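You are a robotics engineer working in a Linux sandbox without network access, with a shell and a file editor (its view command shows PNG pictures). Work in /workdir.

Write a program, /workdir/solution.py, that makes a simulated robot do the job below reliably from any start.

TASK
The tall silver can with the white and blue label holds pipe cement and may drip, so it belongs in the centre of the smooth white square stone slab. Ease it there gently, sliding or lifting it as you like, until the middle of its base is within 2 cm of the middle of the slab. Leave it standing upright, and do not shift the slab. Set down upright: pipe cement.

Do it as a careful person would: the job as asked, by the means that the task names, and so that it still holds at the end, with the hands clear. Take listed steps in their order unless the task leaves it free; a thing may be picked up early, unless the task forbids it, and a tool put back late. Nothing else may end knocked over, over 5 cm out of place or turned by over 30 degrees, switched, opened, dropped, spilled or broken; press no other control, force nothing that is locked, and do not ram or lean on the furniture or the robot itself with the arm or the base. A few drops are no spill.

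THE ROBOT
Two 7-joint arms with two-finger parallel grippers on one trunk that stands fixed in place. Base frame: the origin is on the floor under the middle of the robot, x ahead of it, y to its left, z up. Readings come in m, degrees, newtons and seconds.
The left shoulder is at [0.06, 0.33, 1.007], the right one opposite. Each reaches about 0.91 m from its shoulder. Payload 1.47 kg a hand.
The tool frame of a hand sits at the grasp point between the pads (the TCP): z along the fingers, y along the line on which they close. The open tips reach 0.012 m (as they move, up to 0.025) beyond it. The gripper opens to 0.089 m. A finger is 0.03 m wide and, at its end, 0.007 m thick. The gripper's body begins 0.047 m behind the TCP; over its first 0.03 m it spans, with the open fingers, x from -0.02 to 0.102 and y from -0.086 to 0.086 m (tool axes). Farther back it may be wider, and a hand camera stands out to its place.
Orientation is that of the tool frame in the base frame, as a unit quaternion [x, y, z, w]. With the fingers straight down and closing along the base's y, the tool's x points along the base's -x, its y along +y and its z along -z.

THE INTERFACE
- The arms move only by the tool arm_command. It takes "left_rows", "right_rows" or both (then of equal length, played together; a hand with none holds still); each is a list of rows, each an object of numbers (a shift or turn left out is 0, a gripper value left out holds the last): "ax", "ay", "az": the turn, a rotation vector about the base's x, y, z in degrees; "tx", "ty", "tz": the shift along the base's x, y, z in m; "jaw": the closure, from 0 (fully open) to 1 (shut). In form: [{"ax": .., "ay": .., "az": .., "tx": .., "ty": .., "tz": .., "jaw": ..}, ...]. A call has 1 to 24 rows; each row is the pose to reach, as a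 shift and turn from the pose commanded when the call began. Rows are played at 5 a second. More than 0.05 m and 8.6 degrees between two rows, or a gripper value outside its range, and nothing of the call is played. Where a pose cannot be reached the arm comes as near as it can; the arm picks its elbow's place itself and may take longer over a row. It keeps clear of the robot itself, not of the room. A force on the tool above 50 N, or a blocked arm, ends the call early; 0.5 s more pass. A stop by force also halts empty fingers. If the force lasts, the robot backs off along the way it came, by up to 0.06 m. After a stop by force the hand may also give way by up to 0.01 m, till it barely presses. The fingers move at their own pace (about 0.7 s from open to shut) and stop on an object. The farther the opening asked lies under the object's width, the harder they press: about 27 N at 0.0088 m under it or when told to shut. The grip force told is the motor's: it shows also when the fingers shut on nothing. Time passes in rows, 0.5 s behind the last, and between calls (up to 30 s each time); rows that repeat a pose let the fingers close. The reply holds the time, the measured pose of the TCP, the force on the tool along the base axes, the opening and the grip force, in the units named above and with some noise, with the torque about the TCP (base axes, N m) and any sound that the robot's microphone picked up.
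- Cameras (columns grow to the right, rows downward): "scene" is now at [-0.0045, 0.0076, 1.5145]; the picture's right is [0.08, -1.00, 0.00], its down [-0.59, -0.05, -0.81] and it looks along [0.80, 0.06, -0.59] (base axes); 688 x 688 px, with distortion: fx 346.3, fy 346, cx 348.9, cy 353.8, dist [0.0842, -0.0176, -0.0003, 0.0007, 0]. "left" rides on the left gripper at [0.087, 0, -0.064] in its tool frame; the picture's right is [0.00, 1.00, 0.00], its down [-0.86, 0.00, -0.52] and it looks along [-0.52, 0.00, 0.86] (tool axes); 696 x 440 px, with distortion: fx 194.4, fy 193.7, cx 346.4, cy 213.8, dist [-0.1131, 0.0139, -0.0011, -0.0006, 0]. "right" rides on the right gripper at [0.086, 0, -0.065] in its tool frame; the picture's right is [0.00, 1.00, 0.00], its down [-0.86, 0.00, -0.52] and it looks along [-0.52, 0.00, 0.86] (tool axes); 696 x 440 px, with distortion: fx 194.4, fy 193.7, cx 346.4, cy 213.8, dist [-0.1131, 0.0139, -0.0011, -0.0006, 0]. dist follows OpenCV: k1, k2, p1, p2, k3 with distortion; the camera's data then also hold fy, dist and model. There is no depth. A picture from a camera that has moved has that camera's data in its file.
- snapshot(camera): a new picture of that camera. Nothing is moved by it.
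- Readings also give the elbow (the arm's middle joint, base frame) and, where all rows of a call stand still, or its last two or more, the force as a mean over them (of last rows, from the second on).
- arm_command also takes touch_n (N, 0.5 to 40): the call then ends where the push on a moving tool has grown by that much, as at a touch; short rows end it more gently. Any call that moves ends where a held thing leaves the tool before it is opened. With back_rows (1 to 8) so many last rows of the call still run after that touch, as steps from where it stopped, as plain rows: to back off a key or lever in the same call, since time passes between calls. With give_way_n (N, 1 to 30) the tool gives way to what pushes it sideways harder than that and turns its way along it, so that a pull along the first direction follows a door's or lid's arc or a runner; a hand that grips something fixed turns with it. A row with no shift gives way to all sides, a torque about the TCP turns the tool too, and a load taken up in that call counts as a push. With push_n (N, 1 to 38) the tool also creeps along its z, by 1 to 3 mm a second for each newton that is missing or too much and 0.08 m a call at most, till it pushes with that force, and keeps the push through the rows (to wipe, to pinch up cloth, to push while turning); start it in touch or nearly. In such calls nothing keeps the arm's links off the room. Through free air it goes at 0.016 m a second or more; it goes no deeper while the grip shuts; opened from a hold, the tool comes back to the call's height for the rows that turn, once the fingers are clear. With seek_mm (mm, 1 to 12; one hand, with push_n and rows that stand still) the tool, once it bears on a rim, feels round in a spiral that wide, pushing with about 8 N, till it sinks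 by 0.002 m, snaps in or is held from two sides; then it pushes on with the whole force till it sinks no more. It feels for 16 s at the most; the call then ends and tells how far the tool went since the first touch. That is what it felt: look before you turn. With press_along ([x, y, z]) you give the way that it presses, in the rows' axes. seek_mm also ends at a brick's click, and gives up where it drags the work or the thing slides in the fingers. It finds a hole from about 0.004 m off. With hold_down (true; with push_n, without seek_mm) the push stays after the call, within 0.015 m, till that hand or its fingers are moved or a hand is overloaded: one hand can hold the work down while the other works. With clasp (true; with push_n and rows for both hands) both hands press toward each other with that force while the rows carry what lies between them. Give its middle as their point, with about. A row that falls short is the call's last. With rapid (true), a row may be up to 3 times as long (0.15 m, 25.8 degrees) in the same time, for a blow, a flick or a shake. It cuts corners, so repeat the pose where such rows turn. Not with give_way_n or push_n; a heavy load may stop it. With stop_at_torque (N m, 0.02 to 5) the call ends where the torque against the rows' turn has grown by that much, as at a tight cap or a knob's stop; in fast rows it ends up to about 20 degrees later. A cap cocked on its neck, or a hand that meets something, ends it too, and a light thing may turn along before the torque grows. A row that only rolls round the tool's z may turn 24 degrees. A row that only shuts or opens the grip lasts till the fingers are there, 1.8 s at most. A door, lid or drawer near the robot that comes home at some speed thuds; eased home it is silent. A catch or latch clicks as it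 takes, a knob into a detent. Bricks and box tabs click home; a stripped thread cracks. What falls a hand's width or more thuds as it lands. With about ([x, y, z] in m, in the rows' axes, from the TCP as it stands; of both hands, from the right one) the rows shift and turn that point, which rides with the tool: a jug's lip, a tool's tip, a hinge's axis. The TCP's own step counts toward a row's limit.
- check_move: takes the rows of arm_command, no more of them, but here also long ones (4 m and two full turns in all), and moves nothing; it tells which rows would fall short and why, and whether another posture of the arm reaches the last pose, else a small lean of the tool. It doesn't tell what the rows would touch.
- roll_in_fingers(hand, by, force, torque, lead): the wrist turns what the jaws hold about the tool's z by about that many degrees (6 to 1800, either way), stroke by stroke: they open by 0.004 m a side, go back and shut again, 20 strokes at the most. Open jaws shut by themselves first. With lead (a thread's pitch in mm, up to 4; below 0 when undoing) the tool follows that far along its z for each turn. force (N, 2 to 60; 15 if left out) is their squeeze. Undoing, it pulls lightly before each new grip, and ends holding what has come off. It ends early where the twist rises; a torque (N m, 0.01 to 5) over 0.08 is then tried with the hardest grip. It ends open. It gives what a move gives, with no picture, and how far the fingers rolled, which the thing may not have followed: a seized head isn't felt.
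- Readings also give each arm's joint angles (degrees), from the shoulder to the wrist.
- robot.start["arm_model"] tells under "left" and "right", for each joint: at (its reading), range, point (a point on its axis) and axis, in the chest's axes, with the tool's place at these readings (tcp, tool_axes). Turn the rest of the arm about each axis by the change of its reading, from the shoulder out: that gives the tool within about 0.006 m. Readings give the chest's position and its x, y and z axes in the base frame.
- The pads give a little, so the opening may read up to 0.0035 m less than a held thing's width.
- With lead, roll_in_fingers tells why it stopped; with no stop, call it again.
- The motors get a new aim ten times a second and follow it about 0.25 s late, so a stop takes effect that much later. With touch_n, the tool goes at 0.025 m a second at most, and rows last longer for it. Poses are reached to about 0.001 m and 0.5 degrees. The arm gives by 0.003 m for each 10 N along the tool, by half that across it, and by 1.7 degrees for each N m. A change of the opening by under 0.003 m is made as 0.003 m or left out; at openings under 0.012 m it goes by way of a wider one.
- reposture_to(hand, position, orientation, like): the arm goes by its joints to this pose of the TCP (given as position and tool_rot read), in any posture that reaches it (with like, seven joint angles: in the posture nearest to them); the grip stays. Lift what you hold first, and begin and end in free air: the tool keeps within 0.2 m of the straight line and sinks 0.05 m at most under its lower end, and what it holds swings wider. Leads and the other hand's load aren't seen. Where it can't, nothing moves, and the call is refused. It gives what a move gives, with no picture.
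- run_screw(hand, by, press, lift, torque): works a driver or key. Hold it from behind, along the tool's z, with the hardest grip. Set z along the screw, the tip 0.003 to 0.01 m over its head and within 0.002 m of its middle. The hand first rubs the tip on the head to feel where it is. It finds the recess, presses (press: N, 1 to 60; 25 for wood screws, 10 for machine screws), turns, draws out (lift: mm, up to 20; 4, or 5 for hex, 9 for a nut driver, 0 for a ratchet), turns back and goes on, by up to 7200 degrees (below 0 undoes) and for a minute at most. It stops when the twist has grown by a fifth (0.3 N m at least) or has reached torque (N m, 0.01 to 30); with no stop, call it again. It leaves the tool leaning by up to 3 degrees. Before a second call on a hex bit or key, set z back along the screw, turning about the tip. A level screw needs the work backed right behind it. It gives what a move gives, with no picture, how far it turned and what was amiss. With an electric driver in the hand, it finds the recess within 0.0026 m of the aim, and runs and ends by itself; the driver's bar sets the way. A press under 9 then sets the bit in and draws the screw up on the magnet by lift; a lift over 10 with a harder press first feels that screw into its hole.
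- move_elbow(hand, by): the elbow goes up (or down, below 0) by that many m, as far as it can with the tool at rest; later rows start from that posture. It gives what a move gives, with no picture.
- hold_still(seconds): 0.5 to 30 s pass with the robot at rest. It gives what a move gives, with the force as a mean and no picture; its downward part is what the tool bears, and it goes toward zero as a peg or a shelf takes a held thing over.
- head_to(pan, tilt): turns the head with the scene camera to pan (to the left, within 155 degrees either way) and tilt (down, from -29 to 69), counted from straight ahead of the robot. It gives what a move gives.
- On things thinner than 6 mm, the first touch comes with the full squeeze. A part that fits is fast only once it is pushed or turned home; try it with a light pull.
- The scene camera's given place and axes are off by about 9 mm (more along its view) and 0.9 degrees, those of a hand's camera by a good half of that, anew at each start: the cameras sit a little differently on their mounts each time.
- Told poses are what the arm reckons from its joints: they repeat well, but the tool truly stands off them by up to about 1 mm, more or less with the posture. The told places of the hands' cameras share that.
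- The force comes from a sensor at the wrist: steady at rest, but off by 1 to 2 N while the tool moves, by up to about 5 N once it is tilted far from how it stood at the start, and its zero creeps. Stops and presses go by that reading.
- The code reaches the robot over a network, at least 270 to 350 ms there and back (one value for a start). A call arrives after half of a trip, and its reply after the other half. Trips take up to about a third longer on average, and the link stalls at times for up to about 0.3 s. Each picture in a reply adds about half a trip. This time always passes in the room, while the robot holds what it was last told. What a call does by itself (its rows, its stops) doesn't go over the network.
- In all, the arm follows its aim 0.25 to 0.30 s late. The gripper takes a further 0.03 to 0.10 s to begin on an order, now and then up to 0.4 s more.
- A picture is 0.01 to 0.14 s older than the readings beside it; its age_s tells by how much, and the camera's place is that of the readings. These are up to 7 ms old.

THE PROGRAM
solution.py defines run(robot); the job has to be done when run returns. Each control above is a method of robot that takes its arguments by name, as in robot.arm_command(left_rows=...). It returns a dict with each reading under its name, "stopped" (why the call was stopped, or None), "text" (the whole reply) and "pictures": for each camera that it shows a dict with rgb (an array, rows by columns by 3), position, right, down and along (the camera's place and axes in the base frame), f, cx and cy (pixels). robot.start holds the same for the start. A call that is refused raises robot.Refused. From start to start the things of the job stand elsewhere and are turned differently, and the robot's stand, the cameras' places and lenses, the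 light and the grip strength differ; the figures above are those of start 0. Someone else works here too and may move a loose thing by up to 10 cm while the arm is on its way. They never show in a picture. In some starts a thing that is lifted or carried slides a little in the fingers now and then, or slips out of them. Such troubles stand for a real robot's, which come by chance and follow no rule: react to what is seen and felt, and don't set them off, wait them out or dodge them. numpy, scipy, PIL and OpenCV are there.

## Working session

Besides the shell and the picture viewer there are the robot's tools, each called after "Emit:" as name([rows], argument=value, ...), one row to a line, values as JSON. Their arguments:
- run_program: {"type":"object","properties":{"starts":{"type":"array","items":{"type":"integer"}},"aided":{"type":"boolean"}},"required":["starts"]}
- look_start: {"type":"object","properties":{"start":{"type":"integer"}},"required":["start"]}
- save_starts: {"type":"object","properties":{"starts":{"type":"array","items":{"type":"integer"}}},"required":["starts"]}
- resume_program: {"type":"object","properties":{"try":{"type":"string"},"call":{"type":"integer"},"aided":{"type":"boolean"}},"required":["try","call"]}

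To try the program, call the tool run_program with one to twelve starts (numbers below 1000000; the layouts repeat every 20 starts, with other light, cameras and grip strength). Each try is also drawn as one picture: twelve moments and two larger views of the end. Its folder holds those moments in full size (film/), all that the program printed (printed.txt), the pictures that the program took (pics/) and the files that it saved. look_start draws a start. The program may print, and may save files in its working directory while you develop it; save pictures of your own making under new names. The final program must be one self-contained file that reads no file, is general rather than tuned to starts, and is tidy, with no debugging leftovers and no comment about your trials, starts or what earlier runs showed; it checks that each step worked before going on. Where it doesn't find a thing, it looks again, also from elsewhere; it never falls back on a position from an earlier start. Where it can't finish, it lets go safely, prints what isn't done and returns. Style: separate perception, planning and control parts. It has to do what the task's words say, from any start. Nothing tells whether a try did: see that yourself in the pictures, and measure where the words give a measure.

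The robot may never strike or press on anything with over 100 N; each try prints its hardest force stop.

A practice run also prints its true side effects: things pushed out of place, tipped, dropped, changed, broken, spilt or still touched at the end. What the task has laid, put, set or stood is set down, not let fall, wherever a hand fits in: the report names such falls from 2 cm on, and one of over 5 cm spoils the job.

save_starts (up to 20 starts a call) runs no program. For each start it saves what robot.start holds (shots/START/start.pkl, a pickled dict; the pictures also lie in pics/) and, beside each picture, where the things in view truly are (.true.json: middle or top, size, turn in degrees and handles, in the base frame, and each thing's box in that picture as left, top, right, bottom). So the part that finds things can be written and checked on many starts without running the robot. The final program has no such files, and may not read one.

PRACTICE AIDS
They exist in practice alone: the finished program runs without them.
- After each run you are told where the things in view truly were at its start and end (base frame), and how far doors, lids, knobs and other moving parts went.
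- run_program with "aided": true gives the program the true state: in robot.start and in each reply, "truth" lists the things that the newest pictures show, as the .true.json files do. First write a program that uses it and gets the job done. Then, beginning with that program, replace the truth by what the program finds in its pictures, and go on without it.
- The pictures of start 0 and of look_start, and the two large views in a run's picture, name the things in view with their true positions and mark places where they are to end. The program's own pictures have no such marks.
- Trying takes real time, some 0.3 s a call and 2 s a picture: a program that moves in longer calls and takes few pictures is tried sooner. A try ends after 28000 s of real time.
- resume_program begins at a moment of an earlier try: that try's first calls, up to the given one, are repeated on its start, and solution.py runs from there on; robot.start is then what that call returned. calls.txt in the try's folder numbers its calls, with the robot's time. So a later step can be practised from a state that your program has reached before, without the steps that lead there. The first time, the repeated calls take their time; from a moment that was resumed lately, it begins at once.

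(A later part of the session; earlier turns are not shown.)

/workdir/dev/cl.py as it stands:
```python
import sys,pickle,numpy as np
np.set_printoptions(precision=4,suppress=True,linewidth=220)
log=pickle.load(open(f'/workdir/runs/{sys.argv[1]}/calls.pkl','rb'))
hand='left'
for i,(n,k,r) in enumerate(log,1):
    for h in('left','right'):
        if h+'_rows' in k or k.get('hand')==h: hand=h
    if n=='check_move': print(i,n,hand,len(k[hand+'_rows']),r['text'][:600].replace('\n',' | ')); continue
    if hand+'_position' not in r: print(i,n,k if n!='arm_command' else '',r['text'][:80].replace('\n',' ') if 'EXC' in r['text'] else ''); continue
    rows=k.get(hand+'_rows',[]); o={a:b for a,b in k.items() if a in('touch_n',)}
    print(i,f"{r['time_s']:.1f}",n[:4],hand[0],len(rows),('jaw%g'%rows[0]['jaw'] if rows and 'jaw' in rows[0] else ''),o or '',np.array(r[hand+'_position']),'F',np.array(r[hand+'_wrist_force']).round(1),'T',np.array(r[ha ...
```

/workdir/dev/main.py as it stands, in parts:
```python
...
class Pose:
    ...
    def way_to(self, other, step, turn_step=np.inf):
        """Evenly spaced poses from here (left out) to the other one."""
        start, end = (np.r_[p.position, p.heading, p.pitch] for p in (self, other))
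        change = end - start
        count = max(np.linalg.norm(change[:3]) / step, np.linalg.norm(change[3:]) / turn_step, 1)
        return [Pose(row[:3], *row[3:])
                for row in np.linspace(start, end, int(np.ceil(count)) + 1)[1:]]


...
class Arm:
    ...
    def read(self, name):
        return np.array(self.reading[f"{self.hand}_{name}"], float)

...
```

```bash
cd /workdir/dev; python3 cl.py 020_start211 | sed -n 19,60p; echo; python3 cl.py 020_start206 | sed -n 19,40p; echo; python3 cl.py 020_start200 | sed -n 19,40p
```

```text
19 33.4 arm_ l 11  {'touch_n': 3.5} [ 0.504  -0.0041  1.0175] F [ 0.   0.  -0.3] T [-0.08 -0.03 -0.02] o 0.0888 g 0.1   
20 34.7 hold l 0   [ 0.5038 -0.004   1.0175] F [ 0.2 -0.1 -0.3] T [-0.07 -0.02 -0.03] o 0.0888 g 0.1   
21 snapshot {'camera': 'left'} 
22 37.1 arm_ l 3 jaw1  [ 0.5037 -0.0041  1.0175] F [ 0.7  0.  -0.6] T [-0.12 -0.22 -0.09] o 0.0796 g 20.8   
23 38.8 arm_ l 4   [ 0.5036 -0.0033  1.0271] F [ 0.5 -0.1 -6.2] T [-0.04  0.03 -0.07] o 0.0796 g 20.6   
24 40.3 arm_ l 5  {'touch_n': 3.5} [ 0.5083 -0.0092  1.0278] F [ 0.2 -0.2 -0.2] T [-0.04  0.    0.  ] o 0.0803 g 0.0 stopped in row 3 (left hand): the force on the tool changed by as much as was asked; the commanded pose now lies on the row's line, as far along as the tool got  
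25 41.9 arm_ l 3 jaw0  [ 0.5083 -0.0091  1.0266] F [0.2 0.3 0.2] T [-0.03  0.04 -0.07] o 0.0888 g 0.0   
26 44.8 arm_ l 10   [0.4331 0.0477 1.0265] F [ 0.4 -0.3 -0.1] T [-0.04  0.   -0.02] o 0.0888 g 0.0   
27 46.3 arm_ l 3   [0.4327 0.0476 1.1122] F [ 0.4 -0.3 -0.1] T [-0.04  0.   -0.01] o 0.0888 g 0.0   
28 48.0 arm_ l 4   [0.3938 0.0776 1.1119] F [ 0.2  0.  -0.6] T [-0.05 -0.01 -0.04] o 0.0888 g 0.1   
29 49.4 hold l 0   [0.3942 0.0779 1.1122] F [ 0.1  0.  -0.3] T [-0.04  0.   -0.02] o 0.0888 g 0.0   
30 snapshot {'camera': 'left'} 
31 check_move left 6 every row is in reach
32 52.5 arm_ l 4   [0.4321 0.0477 1.1122] F [ 0.2 -0.6 -0.9] T [-0.07 -0.05 -0.01] o 0.0888 g 0.1   
33 53.8 hold l 0   [0.4323 0.048  1.1125] F [ 0.6 -0.2  0.1] T [-0.02  0.05 -0.05] o 0.0888 g 0.0   
34 snapshot {'camera': 'left'} 
35 59.2 arm_ l 20  {'touch_n': 3.5} [0.4339 0.0478 1.0164] F [ 0.1 -0.3  0. ] T [-0.02  0.02  0.01] o 0.0888 g 0.1   
36 60.6 hold l 0   [0.4338 0.0477 1.0167] F [0.1 0.  0.2] T [-0.02  0.04 -0.03] o 0.0888 g 0.1   
37 snapshot {'camera': 'left'} 
38 63.6 arm_ l 8  {'touch_n': 3.5} [0.4654 0.0245 1.0166] F [ 0.3 -0.7  0.2] T [0.01 0.04 0.03] o 0.0888 g 0.1   
39 65.0 hold l 0   [0.465  0.0244 1.0165] F [ 0.1 -0.6  0.1] T [-0.01  0.03  0.03] o 0.0888 g 0.1   
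40 snapshot {'camera': 'left'} 
41 68.6 arm_ l 11  {'touch_n': 3.5} [ 0.5079 -0.0093  1.0173] F [ 0.3  0.1 -0.3] T [-0.07  0.   -0.06] o 0.0888 g 0.0   
42 70.0 hold l 0   [ 0.5077 -0.0092  1.0172] F [ 0.4 -0.1 -0.1] T [-0.06  0.02 -0.04] o 0.0888 g 0.1   
43 snapshot {'camera': 'left'} 
44 72.2 arm_ l 3 jaw1  [ 0.5078 -0.0092  1.0171] F [-0.1  1.9  0.3] T [-0.01  0.03  0.  ] o 0.0796 g 21.1   
45 73.9 arm_ l 4   [ 0.5084 -0.0097  1.0268] F [ 0.4 -0.5 -6.1] T [-0.02  0.03 -0.01] o 0.0796 g 20.7   
46 75.8 arm_ l 5  {'touch_n': 3.5} [ 0.5229 -0.025   1.0273] F [-0.2 -0.2 -6. ] T [-0.03  0.01  0.02] o 0.0796 g 21.1   
47 77.7 arm_ l 5  {'touch_n': 3.5} [ 0.5379 -0.0429  1.0269] F [ 0.  -0.1 -6.1] T [-0.03  0.02  0.  ] o 0.0796 g 20.9   
48 79.5 arm_ l 5  {'touch_n': 3.5} [ 0.5529 -0.0596  1.0269] F [ 0.2 -0.1 -6.2] T [-0.05 -0.01 -0.04] o 0.0796 g 21.0   
49 81.4 arm_ l 5  {'touch_n': 3.5} [ 0.5687 -0.0755  1.0269] F [ 0.3 -0.5 -6. ] T [-0.01  0.04  0.01] o 0.0796 g 20.4   
50 83.7 arm_ l 6  {'touch_n': 3.5} [ 0.5686 -0.0762  1.017 ] F [ 0.  -1.1 -4.1] T [-0.09 -0.1   0.03] o 0.0796 g 20.7 stopped in row 6 (left hand): the force on the tool changed by as much as was asked; the commanded pose now lies on the row's line, as far along as the tool got  
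51 85.3 arm_ l 3 jaw0  [ 0.5687 -0.0751  1.0171] F [-0.2 -0.3 -0.2] T [-0.03 -0.02  0.03] o 0.0888 g 0.0   
52 88.2 arm_ l 10   [ 0.4933 -0.0188  1.017 ] F [ 0.3 -0.1 -0.3] T [-0.06 -0.02 -0.04] o 0.0888 g 0.1   
53 90.1 arm_ l 4   [ 0.4933 -0.018   1.112 ] F [ 0.3  0.  -0.1] T [-0.04  0.   -0.03] o 0.0888 g 0.1   
54 91.9 arm_ l 4   [0.4174 0.046  1.1116] F [ 0.4 -0.6 -0.1] T [0.03 0.05 0.02] o 0.0888 g 0.0   
55 93.2 hold l 0   [0.4176 0.0455 1.112 ] F [ 0.  -0.2 -0.1] T [-0.01  0.    0.01] o 0.0888 g 0.0   
56 snapshot {'camera': 'left'} 

19 33.1 arm_ l 11  {'touch_n': 3.5} [0.7614 0.0108 1.0183] F [-0.3  0.5  0.1] T [-0.01 -0.07 -0.09] o 0.0888 g 0.2   
20 34.4 hold l 0   [0.7616 0.0107 1.0172] F [-0.2  0.6 -0.1] T [-0.02 -0.1  -0.1 ] o 0.0888 g 0.1   
21 snapshot {'camera': 'left'} 
22 36.5 arm_ l 3 jaw1  [0.7616 0.0108 1.0173] F [-0.4  0.5 -0.1] T [-0.09 -0.21 -0.07] o 0.0795 g 27.7   
23 38.1 arm_ l 4   [0.7608 0.011  1.027 ] F [-0.3  0.  -5.5] T [ 0.04 -0.03 -0.04] o 0.0795 g 27.8   
24 40.0 arm_ l 5  {'touch_n': 3.5} [0.7401 0.0214 1.0265] F [-0.1  0.2 -5.8] T [ 0.02 -0.06 -0.05] o 0.0795 g 28.0   
25 41.8 arm_ l 5  {'touch_n': 3.5} [0.7169 0.0306 1.0275] F [-0.3 -0.1 -5.9] T [ 0.03 -0.06 -0.02] o 0.0795 g 28.1   
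26 43.6 arm_ l 5  {'touch_n': 3.5} [0.6958 0.0414 1.0266] F [-0.2  0.4 -5.6] T [ 0.03 -0.03 -0.09] o 0.0795 g 27.9   
27 45.4 arm_ l 5  {'touch_n': 3.5} [0.6848 0.0461 1.0268] F [-0.1  0.2 -0.2] T [ 0.   -0.11 -0.07] o 0.0805 g 0.0 stopped in row 4 (left hand): the force on the tool changed by as much as was asked; the commanded pose now lies on the row's line, as far along as the tool got  
28 47.0 arm_ l 3 jaw0  [0.6847 0.0464 1.0269] F [-0.3  0.1  0. ] T [ 0.01 -0.09 -0.04] o 0.0888 g 0.0   
29 49.9 arm_ l 10   [0.5987 0.0856 1.0272] F [-0.2  0.2  0.3] T [ 0.02 -0.05 -0.08] o 0.0888 g 0.0   
30 51.3 arm_ l 3   [0.5991 0.0844 1.112 ] F [-0.1  0.1  0.6] T [ 0.04 -0.02 -0.08] o 0.0888 g 0.0   
31 53.2 arm_ l 4   [0.4975 0.1318 1.1122] F [-0.2  0.4  0. ] T [-0.03 -0.06 -0.06] o 0.0888 g 0.0   
32 54.5 hold l 0   [0.4976 0.1318 1.1122] F [-0.2  0.4  0.1] T [-0.02 -0.05 -0.06] o 0.0888 g 0.1   
33 snapshot {'camera': 'left'} 

19 33.7 arm_ r 11  {'touch_n': 3.5} [0.6222 0.0885 1.0169] F [-0.6 -0.9  1.2] T [-0.03  0.13  0.02] o 0.0888 g 0.1   
20 35.0 hold r 0   [0.6221 0.0883 1.0168] F [-0.6 -0.7  1.3] T [-0.07  0.16 -0.01] o 0.0888 g 0.0   
21 snapshot {'camera': 'right'} 
22 37.2 arm_ r 3 jaw1  [0.6213 0.0885 1.0165] F [0.  0.2 1.5] T [ 0.05  0.03 -0.03] o 0.08 g 28.0   
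23 39.9 arm_ r 5   [0.6216 0.0891 1.0275] F [-0.4 -0.8 -4.8] T [-0.06  0.17  0.03] o 0.08 g 27.7   
24 41.9 arm_ r 5  {'touch_n': 3.5} [0.6363 0.0698 1.0271] F [-0.6 -0.7 -4.6] T [-0.08  0.17  0.  ] o 0.08 g 27.9   
25 43.8 arm_ r 5  {'touch_n': 3.5} [0.6505 0.0505 1.0269] F [-0.8 -0.1 -4.7] T [-0.09  0.17 -0.07] o 0.08 g 27.7   
26 45.9 arm_ r 5  {'touch_n': 3.5} [0.6665 0.0311 1.0275] F [-0.7 -0.8 -4.7] T [-0.07  0.17  0.  ] o 0.08 g 27.3   
27 48.0 arm_ r 5  {'touch_n': 3.5} [0.681  0.0117 1.0268] F [-1.  -0.6 -4.6] T [-0.09  0.17 -0.06] o 0.08 g 28.0   
28 50.3 arm_ r 6  {'touch_n': 3.5} [0.6807 0.0116 1.0166] F [-0.8 -0.8 -1.9] T [-0.02  0.19 -0.01] o 0.08 g 27.7 stopped in row 6 (right hand): the force on the tool changed by as much as was asked; the commanded pose now lies on the row's line, as far along as the tool got  
29 52.7 arm_ r 3 jaw0  [0.6809 0.0116 1.0155] F [-0.5 -1.   1.3] T [-0.05  0.16  0.05] o 0.0888 g 0.0   
30 55.6 arm_ r 10   [ 0.6048 -0.0446  1.0154] F [-0.7 -0.6  1.1] T [-0.05  0.13 -0.02] o 0.0888 g 0.2   
31 58.1 arm_ r 4   [ 0.6063 -0.044   1.1113] F [-0.7 -0.9  1.1] T [-0.04  0.13  0.02] o 0.0888 g 0.0   
32 60.6 arm_ r 4   [ 0.5113 -0.0815  1.1131] F [-0.6 -0.8  0.8] T [0.05 0.04 0.03] o 0.0888 g 0.0   
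33 62.0 hold r 0   [ 0.5113 -0.0815  1.113 ] F [-0.6 -0.7  0.6] T [0.05 0.02 0.01] o 0.0888 g 0.0   
34 snapshot {'camera': 'right'} 
```

```bash
cd /workdir/dev && sed -n 407p main.py && python3 - <<'E'
s=open('main.py').read()
old="""        count = max(np.linalg.norm(change[:3]) / step, np.linalg.norm(change[3:]) / turn_step, 1)
"""
new="""        shift, turn = np.linalg.norm(change[:3]), np.linalg.norm(change[3:])
        count = max(shift / step, turn / turn_step, 1)
"""
assert s.count(old)==1
open('main.py','w').write(s.replace(old,new))
E
python3 mk.py && diff main.py ../solution.py && echo SAME && diff final_clean_v1.py ../solution.py; cd /workdir && python3 -c "import solution; print('imports ok')"; grep -nE "pickle|open\(|truth|_Log" solution.py; awk 'length>96' solution.py | wc -l
```

```text
        count = max(np.linalg.norm(change[:3]) / step, np.linalg.norm(change[3:]) / turn_step, 1)
SAME
407c407,408
<         count = max(np.linalg.norm(change[:3]) / step, np.linalg.norm(change[3:]) / turn_step, 1)
---
>         shift, turn = np.linalg.norm(change[:3]), np.linalg.norm(change[3:])
>         count = max(shift / step, turn / turn_step, 1)
imports ok
0
```

Emit:
run_program(starts=[5120,5121,5122,5123,5124,5125,5126,5127,5128,5129])

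```text
start 5120: the program ran to its end; ended at 60 s after 34 calls; force stops 0; side effects: none; picture: runs/021_start5120/film.png
truly, at the start (base frame, m): pipe cement can middle [0.627, 0.092, 0.959], turned 88.0 degrees; quartz sample middle [0.684, 0.015, 0.866], turned 88.0 degrees
truly, at the end (base frame, m): pipe cement can middle [0.685, 0.016, 0.959], turned 88.0 degrees; quartz sample middle [0.684, 0.015, 0.866], turned 88.0 degrees; laser level switch middle [0.87, -0.109, 0.975], turned to -25.0 degrees (shut -25.0, open 25.0); laser level middle [0.87, -0.092, 0.91], turned 0.0 degrees
truly, parts that move: laser level switch turns from -25 (shut) to 25 (open) degrees: -25 at the start, -25 to -25 on the way, -25 at the end
Done: the can stands upright 0 mm from the slab's middle.

start 5121: the program ran to its end; ended at 94 s after 55 calls; force stops 0; side effects: none; picture: runs/021_start5121/film.png
truly, at the start (base frame, m): pipe cement can middle [0.492, -0.019, 0.959], turned 90.0 degrees; quartz sample middle [0.553, -0.093, 0.866], turned 91.0 degrees
truly, at the end (base frame, m): pipe cement can middle [0.556, -0.095, 0.959], turned 91.0 degrees; quartz sample middle [0.553, -0.093, 0.866], turned 90.0 degrees
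truly, parts that move: laser level switch turns from -25 (shut) to 25 (open) degrees: -25 at the start, -25 to -25 on the way, -25 at the end
The can does not hang free in the fingers; looking again.
Done: the can stands upright 1 mm from the slab's middle.

start 5122: the program ran to its end; ended at 93 s after 57 calls; force stops 0; side effects: none; picture: runs/021_start5122/film.png
truly, at the start (base frame, m): pipe cement can middle [0.562, 0.056, 0.959], turned -136.0 degrees; quartz sample middle [0.574, 0.151, 0.866], turned -136.0 degrees
truly, at the end (base frame, m): pipe cement can middle [0.578, 0.152, 0.959], turned -135.0 degrees; quartz sample middle [0.574, 0.151, 0.866], turned -136.0 degrees
truly, parts that move: laser level switch turns from -25 (shut) to 25 (open) degrees: -25 at the start, -25 to -25 on the way, -25 at the end
The can does not hang free in the fingers; looking again.
Done: the can stands upright 3 mm from the slab's middle.

start 5123: the program ran to its end; ended at 100 s after 56 calls; force stops 0; side effects: none; picture: runs/021_start5123/film.png
truly, at the start (base frame, m): pipe cement can middle [0.551, 0.161, 0.959], turned 153.0 degrees; quartz sample middle [0.645, 0.18, 0.866], turned 153.0 degrees
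truly, at the end (base frame, m): pipe cement can middle [0.646, 0.186, 0.959], turned 156.0 degrees; quartz sample middle [0.645, 0.18, 0.866], turned 153.0 degrees
truly, parts that move: laser level switch turns from -25 (shut) to 25 (open) degrees: -25 at the start, -25 to -25 on the way, -25 at the end
The can does not hang free in the fingers; looking again.
Done: the can stands upright 3 mm from the slab's middle.

start 5124: the program ran to its end; ended at 60 s after 34 calls; force stops 0; side effects: none; picture: runs/021_start5124/film.png
truly, at the start (base frame, m): pipe cement can middle [0.638, 0.064, 0.959], turned 16.0 degrees; quartz sample middle [0.583, -0.015, 0.866], turned 16.0 degrees
truly, at the end (base frame, m): pipe cement can middle [0.586, -0.015, 0.959], turned 17.0 degrees; quartz sample middle [0.583, -0.015, 0.866], turned 16.0 degrees
truly, parts that move: laser level switch turns from -25 (shut) to 25 (open) degrees: -25 at the start, -25 to -25 on the way, -25 at the end
Done: the can stands upright 1 mm from the slab's middle.

start 5125: the program ran to its end; ended at 61 s after 34 calls; force stops 0; side effects: none; picture: runs/021_start5125/film.png
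truly, at the start (base frame, m): pipe cement can middle [0.523, -0.156, 0.959], turned 102.0 degrees; quartz sample middle [0.598, -0.217, 0.866], turned 102.0 degrees
truly, at the end (base frame, m): pipe cement can middle [0.603, -0.217, 0.959], turned 102.0 degrees; quartz sample middle [0.598, -0.217, 0.866], turned 102.0 degrees; laser level switch middle [0.82, -0.204, 0.975], turned to -25.0 degrees (shut -25.0, open 25.0); laser level middle [0.82, -0.187, 0.91], turned 0.0 degrees
truly, parts that move: laser level switch turns from -25 (shut) to 25 (open) degrees: -25 at the start, -25 to -25 on the way, -25 at the end
Done: the can stands upright 3 mm from the slab's middle.

start 5126: the program ran to its end; ended at 60 s after 34 calls; force stops 0; side effects: none; picture: runs/021_start5126/film.png
truly, at the start (base frame, m): pipe cement can middle [0.766, 0.009, 0.959], turned -62.0 degrees; quartz sample middle [0.678, 0.048, 0.866], turned -62.0 degrees
truly, at the end (base frame, m): pipe cement can middle [0.679, 0.047, 0.959], turned -63.0 degrees; quartz sample middle [0.678, 0.048, 0.866], turned -62.0 degrees
truly, parts that move: laser level switch turns from -25 (shut) to 25 (open) degrees: -25 at the start, -25 to -25 on the way, -25 at the end
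Done: the can stands upright 1 mm from the slab's middle.

start 5127: the program ran to its end; ended at 60 s after 34 calls; force stops 0; side effects: none; picture: runs/021_start5127/film.png
truly, at the start (base frame, m): pipe cement can middle [0.72, 0.332, 0.959], turned -14.0 degrees; quartz sample middle [0.633, 0.292, 0.866], turned -14.0 degrees
truly, at the end (base frame, m): pipe cement can middle [0.637, 0.294, 0.959], turned -14.0 degrees; quartz sample middle [0.633, 0.292, 0.866], turned -14.0 degrees
Done: the can stands upright 2 mm from the slab's middle.

start 5128: the program ran to its end; ended at 61 s after 34 calls; force stops 0; side effects: none; picture: runs/021_start5128/film.png
truly, at the start (base frame, m): pipe cement can middle [0.796, 0.059, 0.959], turned -26.0 degrees; quartz sample middle [0.702, 0.038, 0.866], turned -26.0 degrees
truly, at the end (base frame, m): pipe cement can middle [0.703, 0.037, 0.959], turned -26.0 degrees; quartz sample middle [0.702, 0.038, 0.866], turned -26.0 degrees
Done: the can stands upright 1 mm from the slab's middle.

start 5129: the program ran to its end; ended at 58 s after 34 calls; force stops 0; side effects: none; picture: runs/021_start5129/film.png
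truly, at the start (base frame, m): pipe cement can middle [0.633, -0.111, 0.959], turned -85.0 degrees; quartz sample middle [0.566, -0.042, 0.866], turned -85.0 degrees
truly, at the end (base frame, m): pipe cement can middle [0.568, -0.042, 0.959], turned -84.0 degrees; quartz sample middle [0.566, -0.042, 0.866], turned -85.0 degrees; drawer front middle [0.75, 0.22, 0.869], turned -90.0 degrees
truly, parts that move: laser level switch turns from -25 (shut) to 25 (open) degrees: -25 at the start, -25 to -25 on the way, -25 at the end
Done: the can stands upright 1 mm from the slab's middle.
```

Emit:
run_program(starts=[73530,73531,73532,73533,73534,73535,73536,73537,73538,73539])

```text
start 73530: the program ran to its end; ended at 58 s after 34 calls; force stops 0; side effects: none; picture: runs/022_start73530/film.png
truly, at the start (base frame, m): pipe cement can middle [0.537, 0.081, 0.959], turned 98.0 degrees; quartz sample middle [0.607, 0.015, 0.866], turned 98.0 degrees
truly, at the end (base frame, m): pipe cement can middle [0.611, 0.017, 0.959], turned 98.0 degrees; quartz sample middle [0.607, 0.015, 0.866], turned 98.0 degrees; laser level switch middle [0.851, -0.067, 0.975], turned to -25.0 degrees (shut -25.0, open 25.0)
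truly, parts that move: laser level switch turns from -25 (shut) to 25 (open) degrees: -25 at the start, -25 to -25 on the way, -25 at the end
Done: the can stands upright 2 mm from the slab's middle.

start 73531: the program ran to its end; ended at 59 s after 34 calls; force stops 0; side effects: none; picture: runs/022_start73531/film.png
truly, at the start (base frame, m): pipe cement can middle [0.508, -0.007, 0.959], turned 93.0 degrees; quartz sample middle [0.572, -0.079, 0.866], turned 93.0 degrees
truly, at the end (base frame, m): pipe cement can middle [0.576, -0.08, 0.959], turned 93.0 degrees; quartz sample middle [0.572, -0.079, 0.866], turned 93.0 degrees
truly, parts that move: laser level switch turns from -25 (shut) to 25 (open) degrees: -25 at the start, -25 to -25 on the way, -25 at the end
Done: the can stands upright 2 mm from the slab's middle.

start 73532: the program ran to its end; ended at 58 s after 34 calls; force stops 0; side effects: none; picture: runs/022_start73532/film.png
truly, at the start (base frame, m): pipe cement can middle [0.703, 0.198, 0.959], turned -89.0 degrees; quartz sample middle [0.641, 0.272, 0.866], turned -89.0 degrees
truly, at the end (base frame, m): pipe cement can middle [0.64, 0.271, 0.959], turned -89.0 degrees; quartz sample middle [0.641, 0.272, 0.866], turned -89.0 degrees
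truly, parts that move: wall cleat third screw slides from 0 (shut) to 16 (open) mm: 0 at the start, 0 to 0 on the way, 0 at the end
Done: the can stands upright 2 mm from the slab's middle.

start 73533: the program ran to its end; ended at 61 s after 34 calls; force stops 0; side effects: none; picture: runs/022_start73533/film.png
truly, at the start (base frame, m): pipe cement can middle [0.693, -0.022, 0.959], turned -89.0 degrees; quartz sample middle [0.631, 0.052, 0.866], turned -89.0 degrees
truly, at the end (base frame, m): pipe cement can middle [0.631, 0.053, 0.959], turned -89.0 degrees; quartz sample middle [0.631, 0.052, 0.866], turned -89.0 degrees
truly, parts that move: laser level switch turns from -25 (shut) to 25 (open) degrees: -25 at the start, -25 to -25 on the way, -25 at the end
Done: the can stands upright 1 mm from the slab's middle.

start 73534: the program ran to its end; ended at 58 s after 34 calls; force stops 0; side effects: none; picture: runs/022_start73534/film.png
truly, at the start (base frame, m): pipe cement can middle [0.506, 0.098, 0.959], turned 167.0 degrees; quartz sample middle [0.593, 0.139, 0.866], turned 166.0 degrees
truly, at the end (base frame, m): pipe cement can middle [0.592, 0.142, 0.959], turned 167.0 degrees; quartz sample middle [0.593, 0.139, 0.866], turned 166.0 degrees
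Done: the can stands upright 2 mm from the slab's middle.

start 73535: the program ran to its end; ended at 57 s after 34 calls; force stops 0; side effects: none; picture: runs/022_start73535/film.png
truly, at the start (base frame, m): pipe cement can middle [0.8, 0.077, 0.959], turned -29.0 degrees; quartz sample middle [0.705, 0.061, 0.866], turned -29.0 degrees
truly, at the end (base frame, m): pipe cement can middle [0.705, 0.063, 0.959], turned -29.0 degrees; quartz sample middle [0.705, 0.061, 0.866], turned -29.0 degrees
Done: the can stands upright 3 mm from the slab's middle.

start 73536: the program ran to its end; ended at 58 s after 34 calls; force stops 0; side effects: none; picture: runs/022_start73536/film.png
truly, at the start (base frame, m): pipe cement can middle [0.685, 0.002, 0.959], turned 19.0 degrees; quartz sample middle [0.633, -0.079, 0.866], turned 19.0 degrees
truly, at the end (base frame, m): pipe cement can middle [0.633, -0.079, 0.959], turned 19.0 degrees; quartz sample middle [0.633, -0.079, 0.866], turned 19.0 degrees
truly, parts that move: laser level switch turns from -25 (shut) to 25 (open) degrees: -25 at the start, -25 to -25 on the way, -25 at the end
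Done: the can stands upright 1 mm from the slab's middle.

start 73537: the program ran to its end; ended at 58 s after 33 calls; force stops 0; side effects: none; picture: runs/022_start73537/film.png
truly, at the start (base frame, m): pipe cement can middle [0.618, -0.022, 0.959], turned -117.0 degrees; quartz sample middle [0.598, 0.072, 0.866], turned -117.0 degrees
truly, at the end (base frame, m): pipe cement can middle [0.6, 0.068, 0.959], turned -116.0 degrees; quartz sample middle [0.598, 0.072, 0.866], turned -117.0 degrees
truly, parts that move: laser level switch turns from -25 (shut) to 25 (open) degrees: -25 at the start, -25 to -25 on the way, -25 at the end
Done: the can stands upright 6 mm from the slab's middle.

start 73538: the program ran to its end; ended at 58 s after 34 calls; force stops 0; side effects: none; picture: runs/022_start73538/film.png
truly, at the start (base frame, m): pipe cement can middle [0.79, 0.227, 0.959], turned -43.0 degrees; quartz sample middle [0.694, 0.235, 0.866], turned -43.0 degrees
truly, at the end (base frame, m): pipe cement can middle [0.695, 0.235, 0.959], turned -43.0 degrees; quartz sample middle [0.694, 0.235, 0.866], turned -43.0 degrees
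Done: the can stands upright 1 mm from the slab's middle.

start 73539: the program ran to its end; ended at 166 s after 98 calls; force stops 0; side effects: none; picture: runs/022_start73539/film.png
truly, at the start (base frame, m): pipe cement can middle [0.733, 0.319, 0.959], turned -9.0 degrees; quartz sample middle [0.65, 0.271, 0.866], turned -9.0 degrees
truly, at the end (base frame, m): pipe cement can middle [0.653, 0.273, 0.959], turned -11.0 degrees; quartz sample middle [0.65, 0.271, 0.866], turned -9.0 degrees
truly, parts that move: wall cleat third screw slides from 0 (shut) to 16 (open) mm: 0 at the start, 0 to 0 on the way, 0 at the end; wall cleat second screw slides from 0 (shut) to 16 (open) mm: 0 at the start, 0 to 0 on the way, 0 at the end
The can does not hang free in the fingers; looking again.
The can does not hang free in the fingers; looking again.
The can does not hang free in the fingers; looking again.
Done: the can stands upright 1 mm from the slab's middle.
```

View /workdir/runs/022_start73539/film.png

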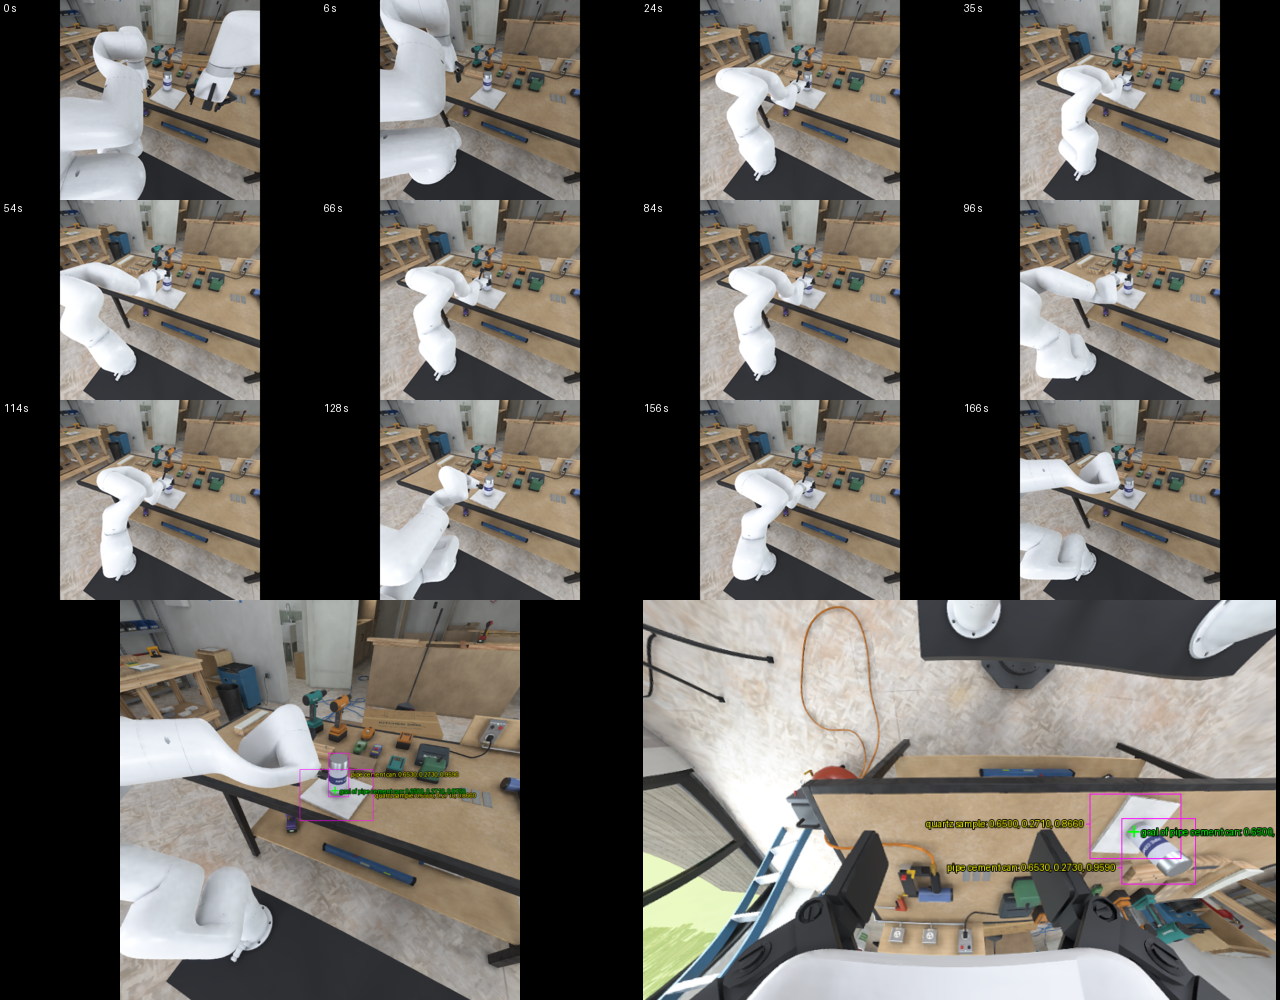

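```bash
cd /workdir; cmp solution.py runs/022_start73539/solution.py && cmp solution.py dev/main.py && echo "solution.py is the tried, clean file"; paste <(sed -n 21,34p runs/022_start73537/calls.txt) <(sed -n 21,34p runs/022_start73536/calls.txt)
```

```text
solution.py is the tried, clean file
21 34.2 s snapshot	21 34.3 s snapshot
22 36.6 s arm_command	22 36.1 s arm_command
23 39.1 s arm_command	23 37.7 s arm_command
24 41.0 s arm_command	24 39.6 s arm_command
25 43.0 s arm_command	25 41.6 s arm_command
26 45.1 s arm_command	26 43.6 s arm_command
27 47.0 s arm_command	27 45.4 s arm_command
28 49.5 s arm_command	28 47.6 s arm_command
29 52.4 s arm_command	29 49.2 s arm_command
30 53.9 s arm_command	30 52.1 s arm_command
31 55.8 s arm_command	31 53.7 s arm_command
32 57.1 s hold_still	32 55.6 s arm_command
33 57.4 s snapshot	33 56.9 s hold_still
	34 57.2 s snapshot
```

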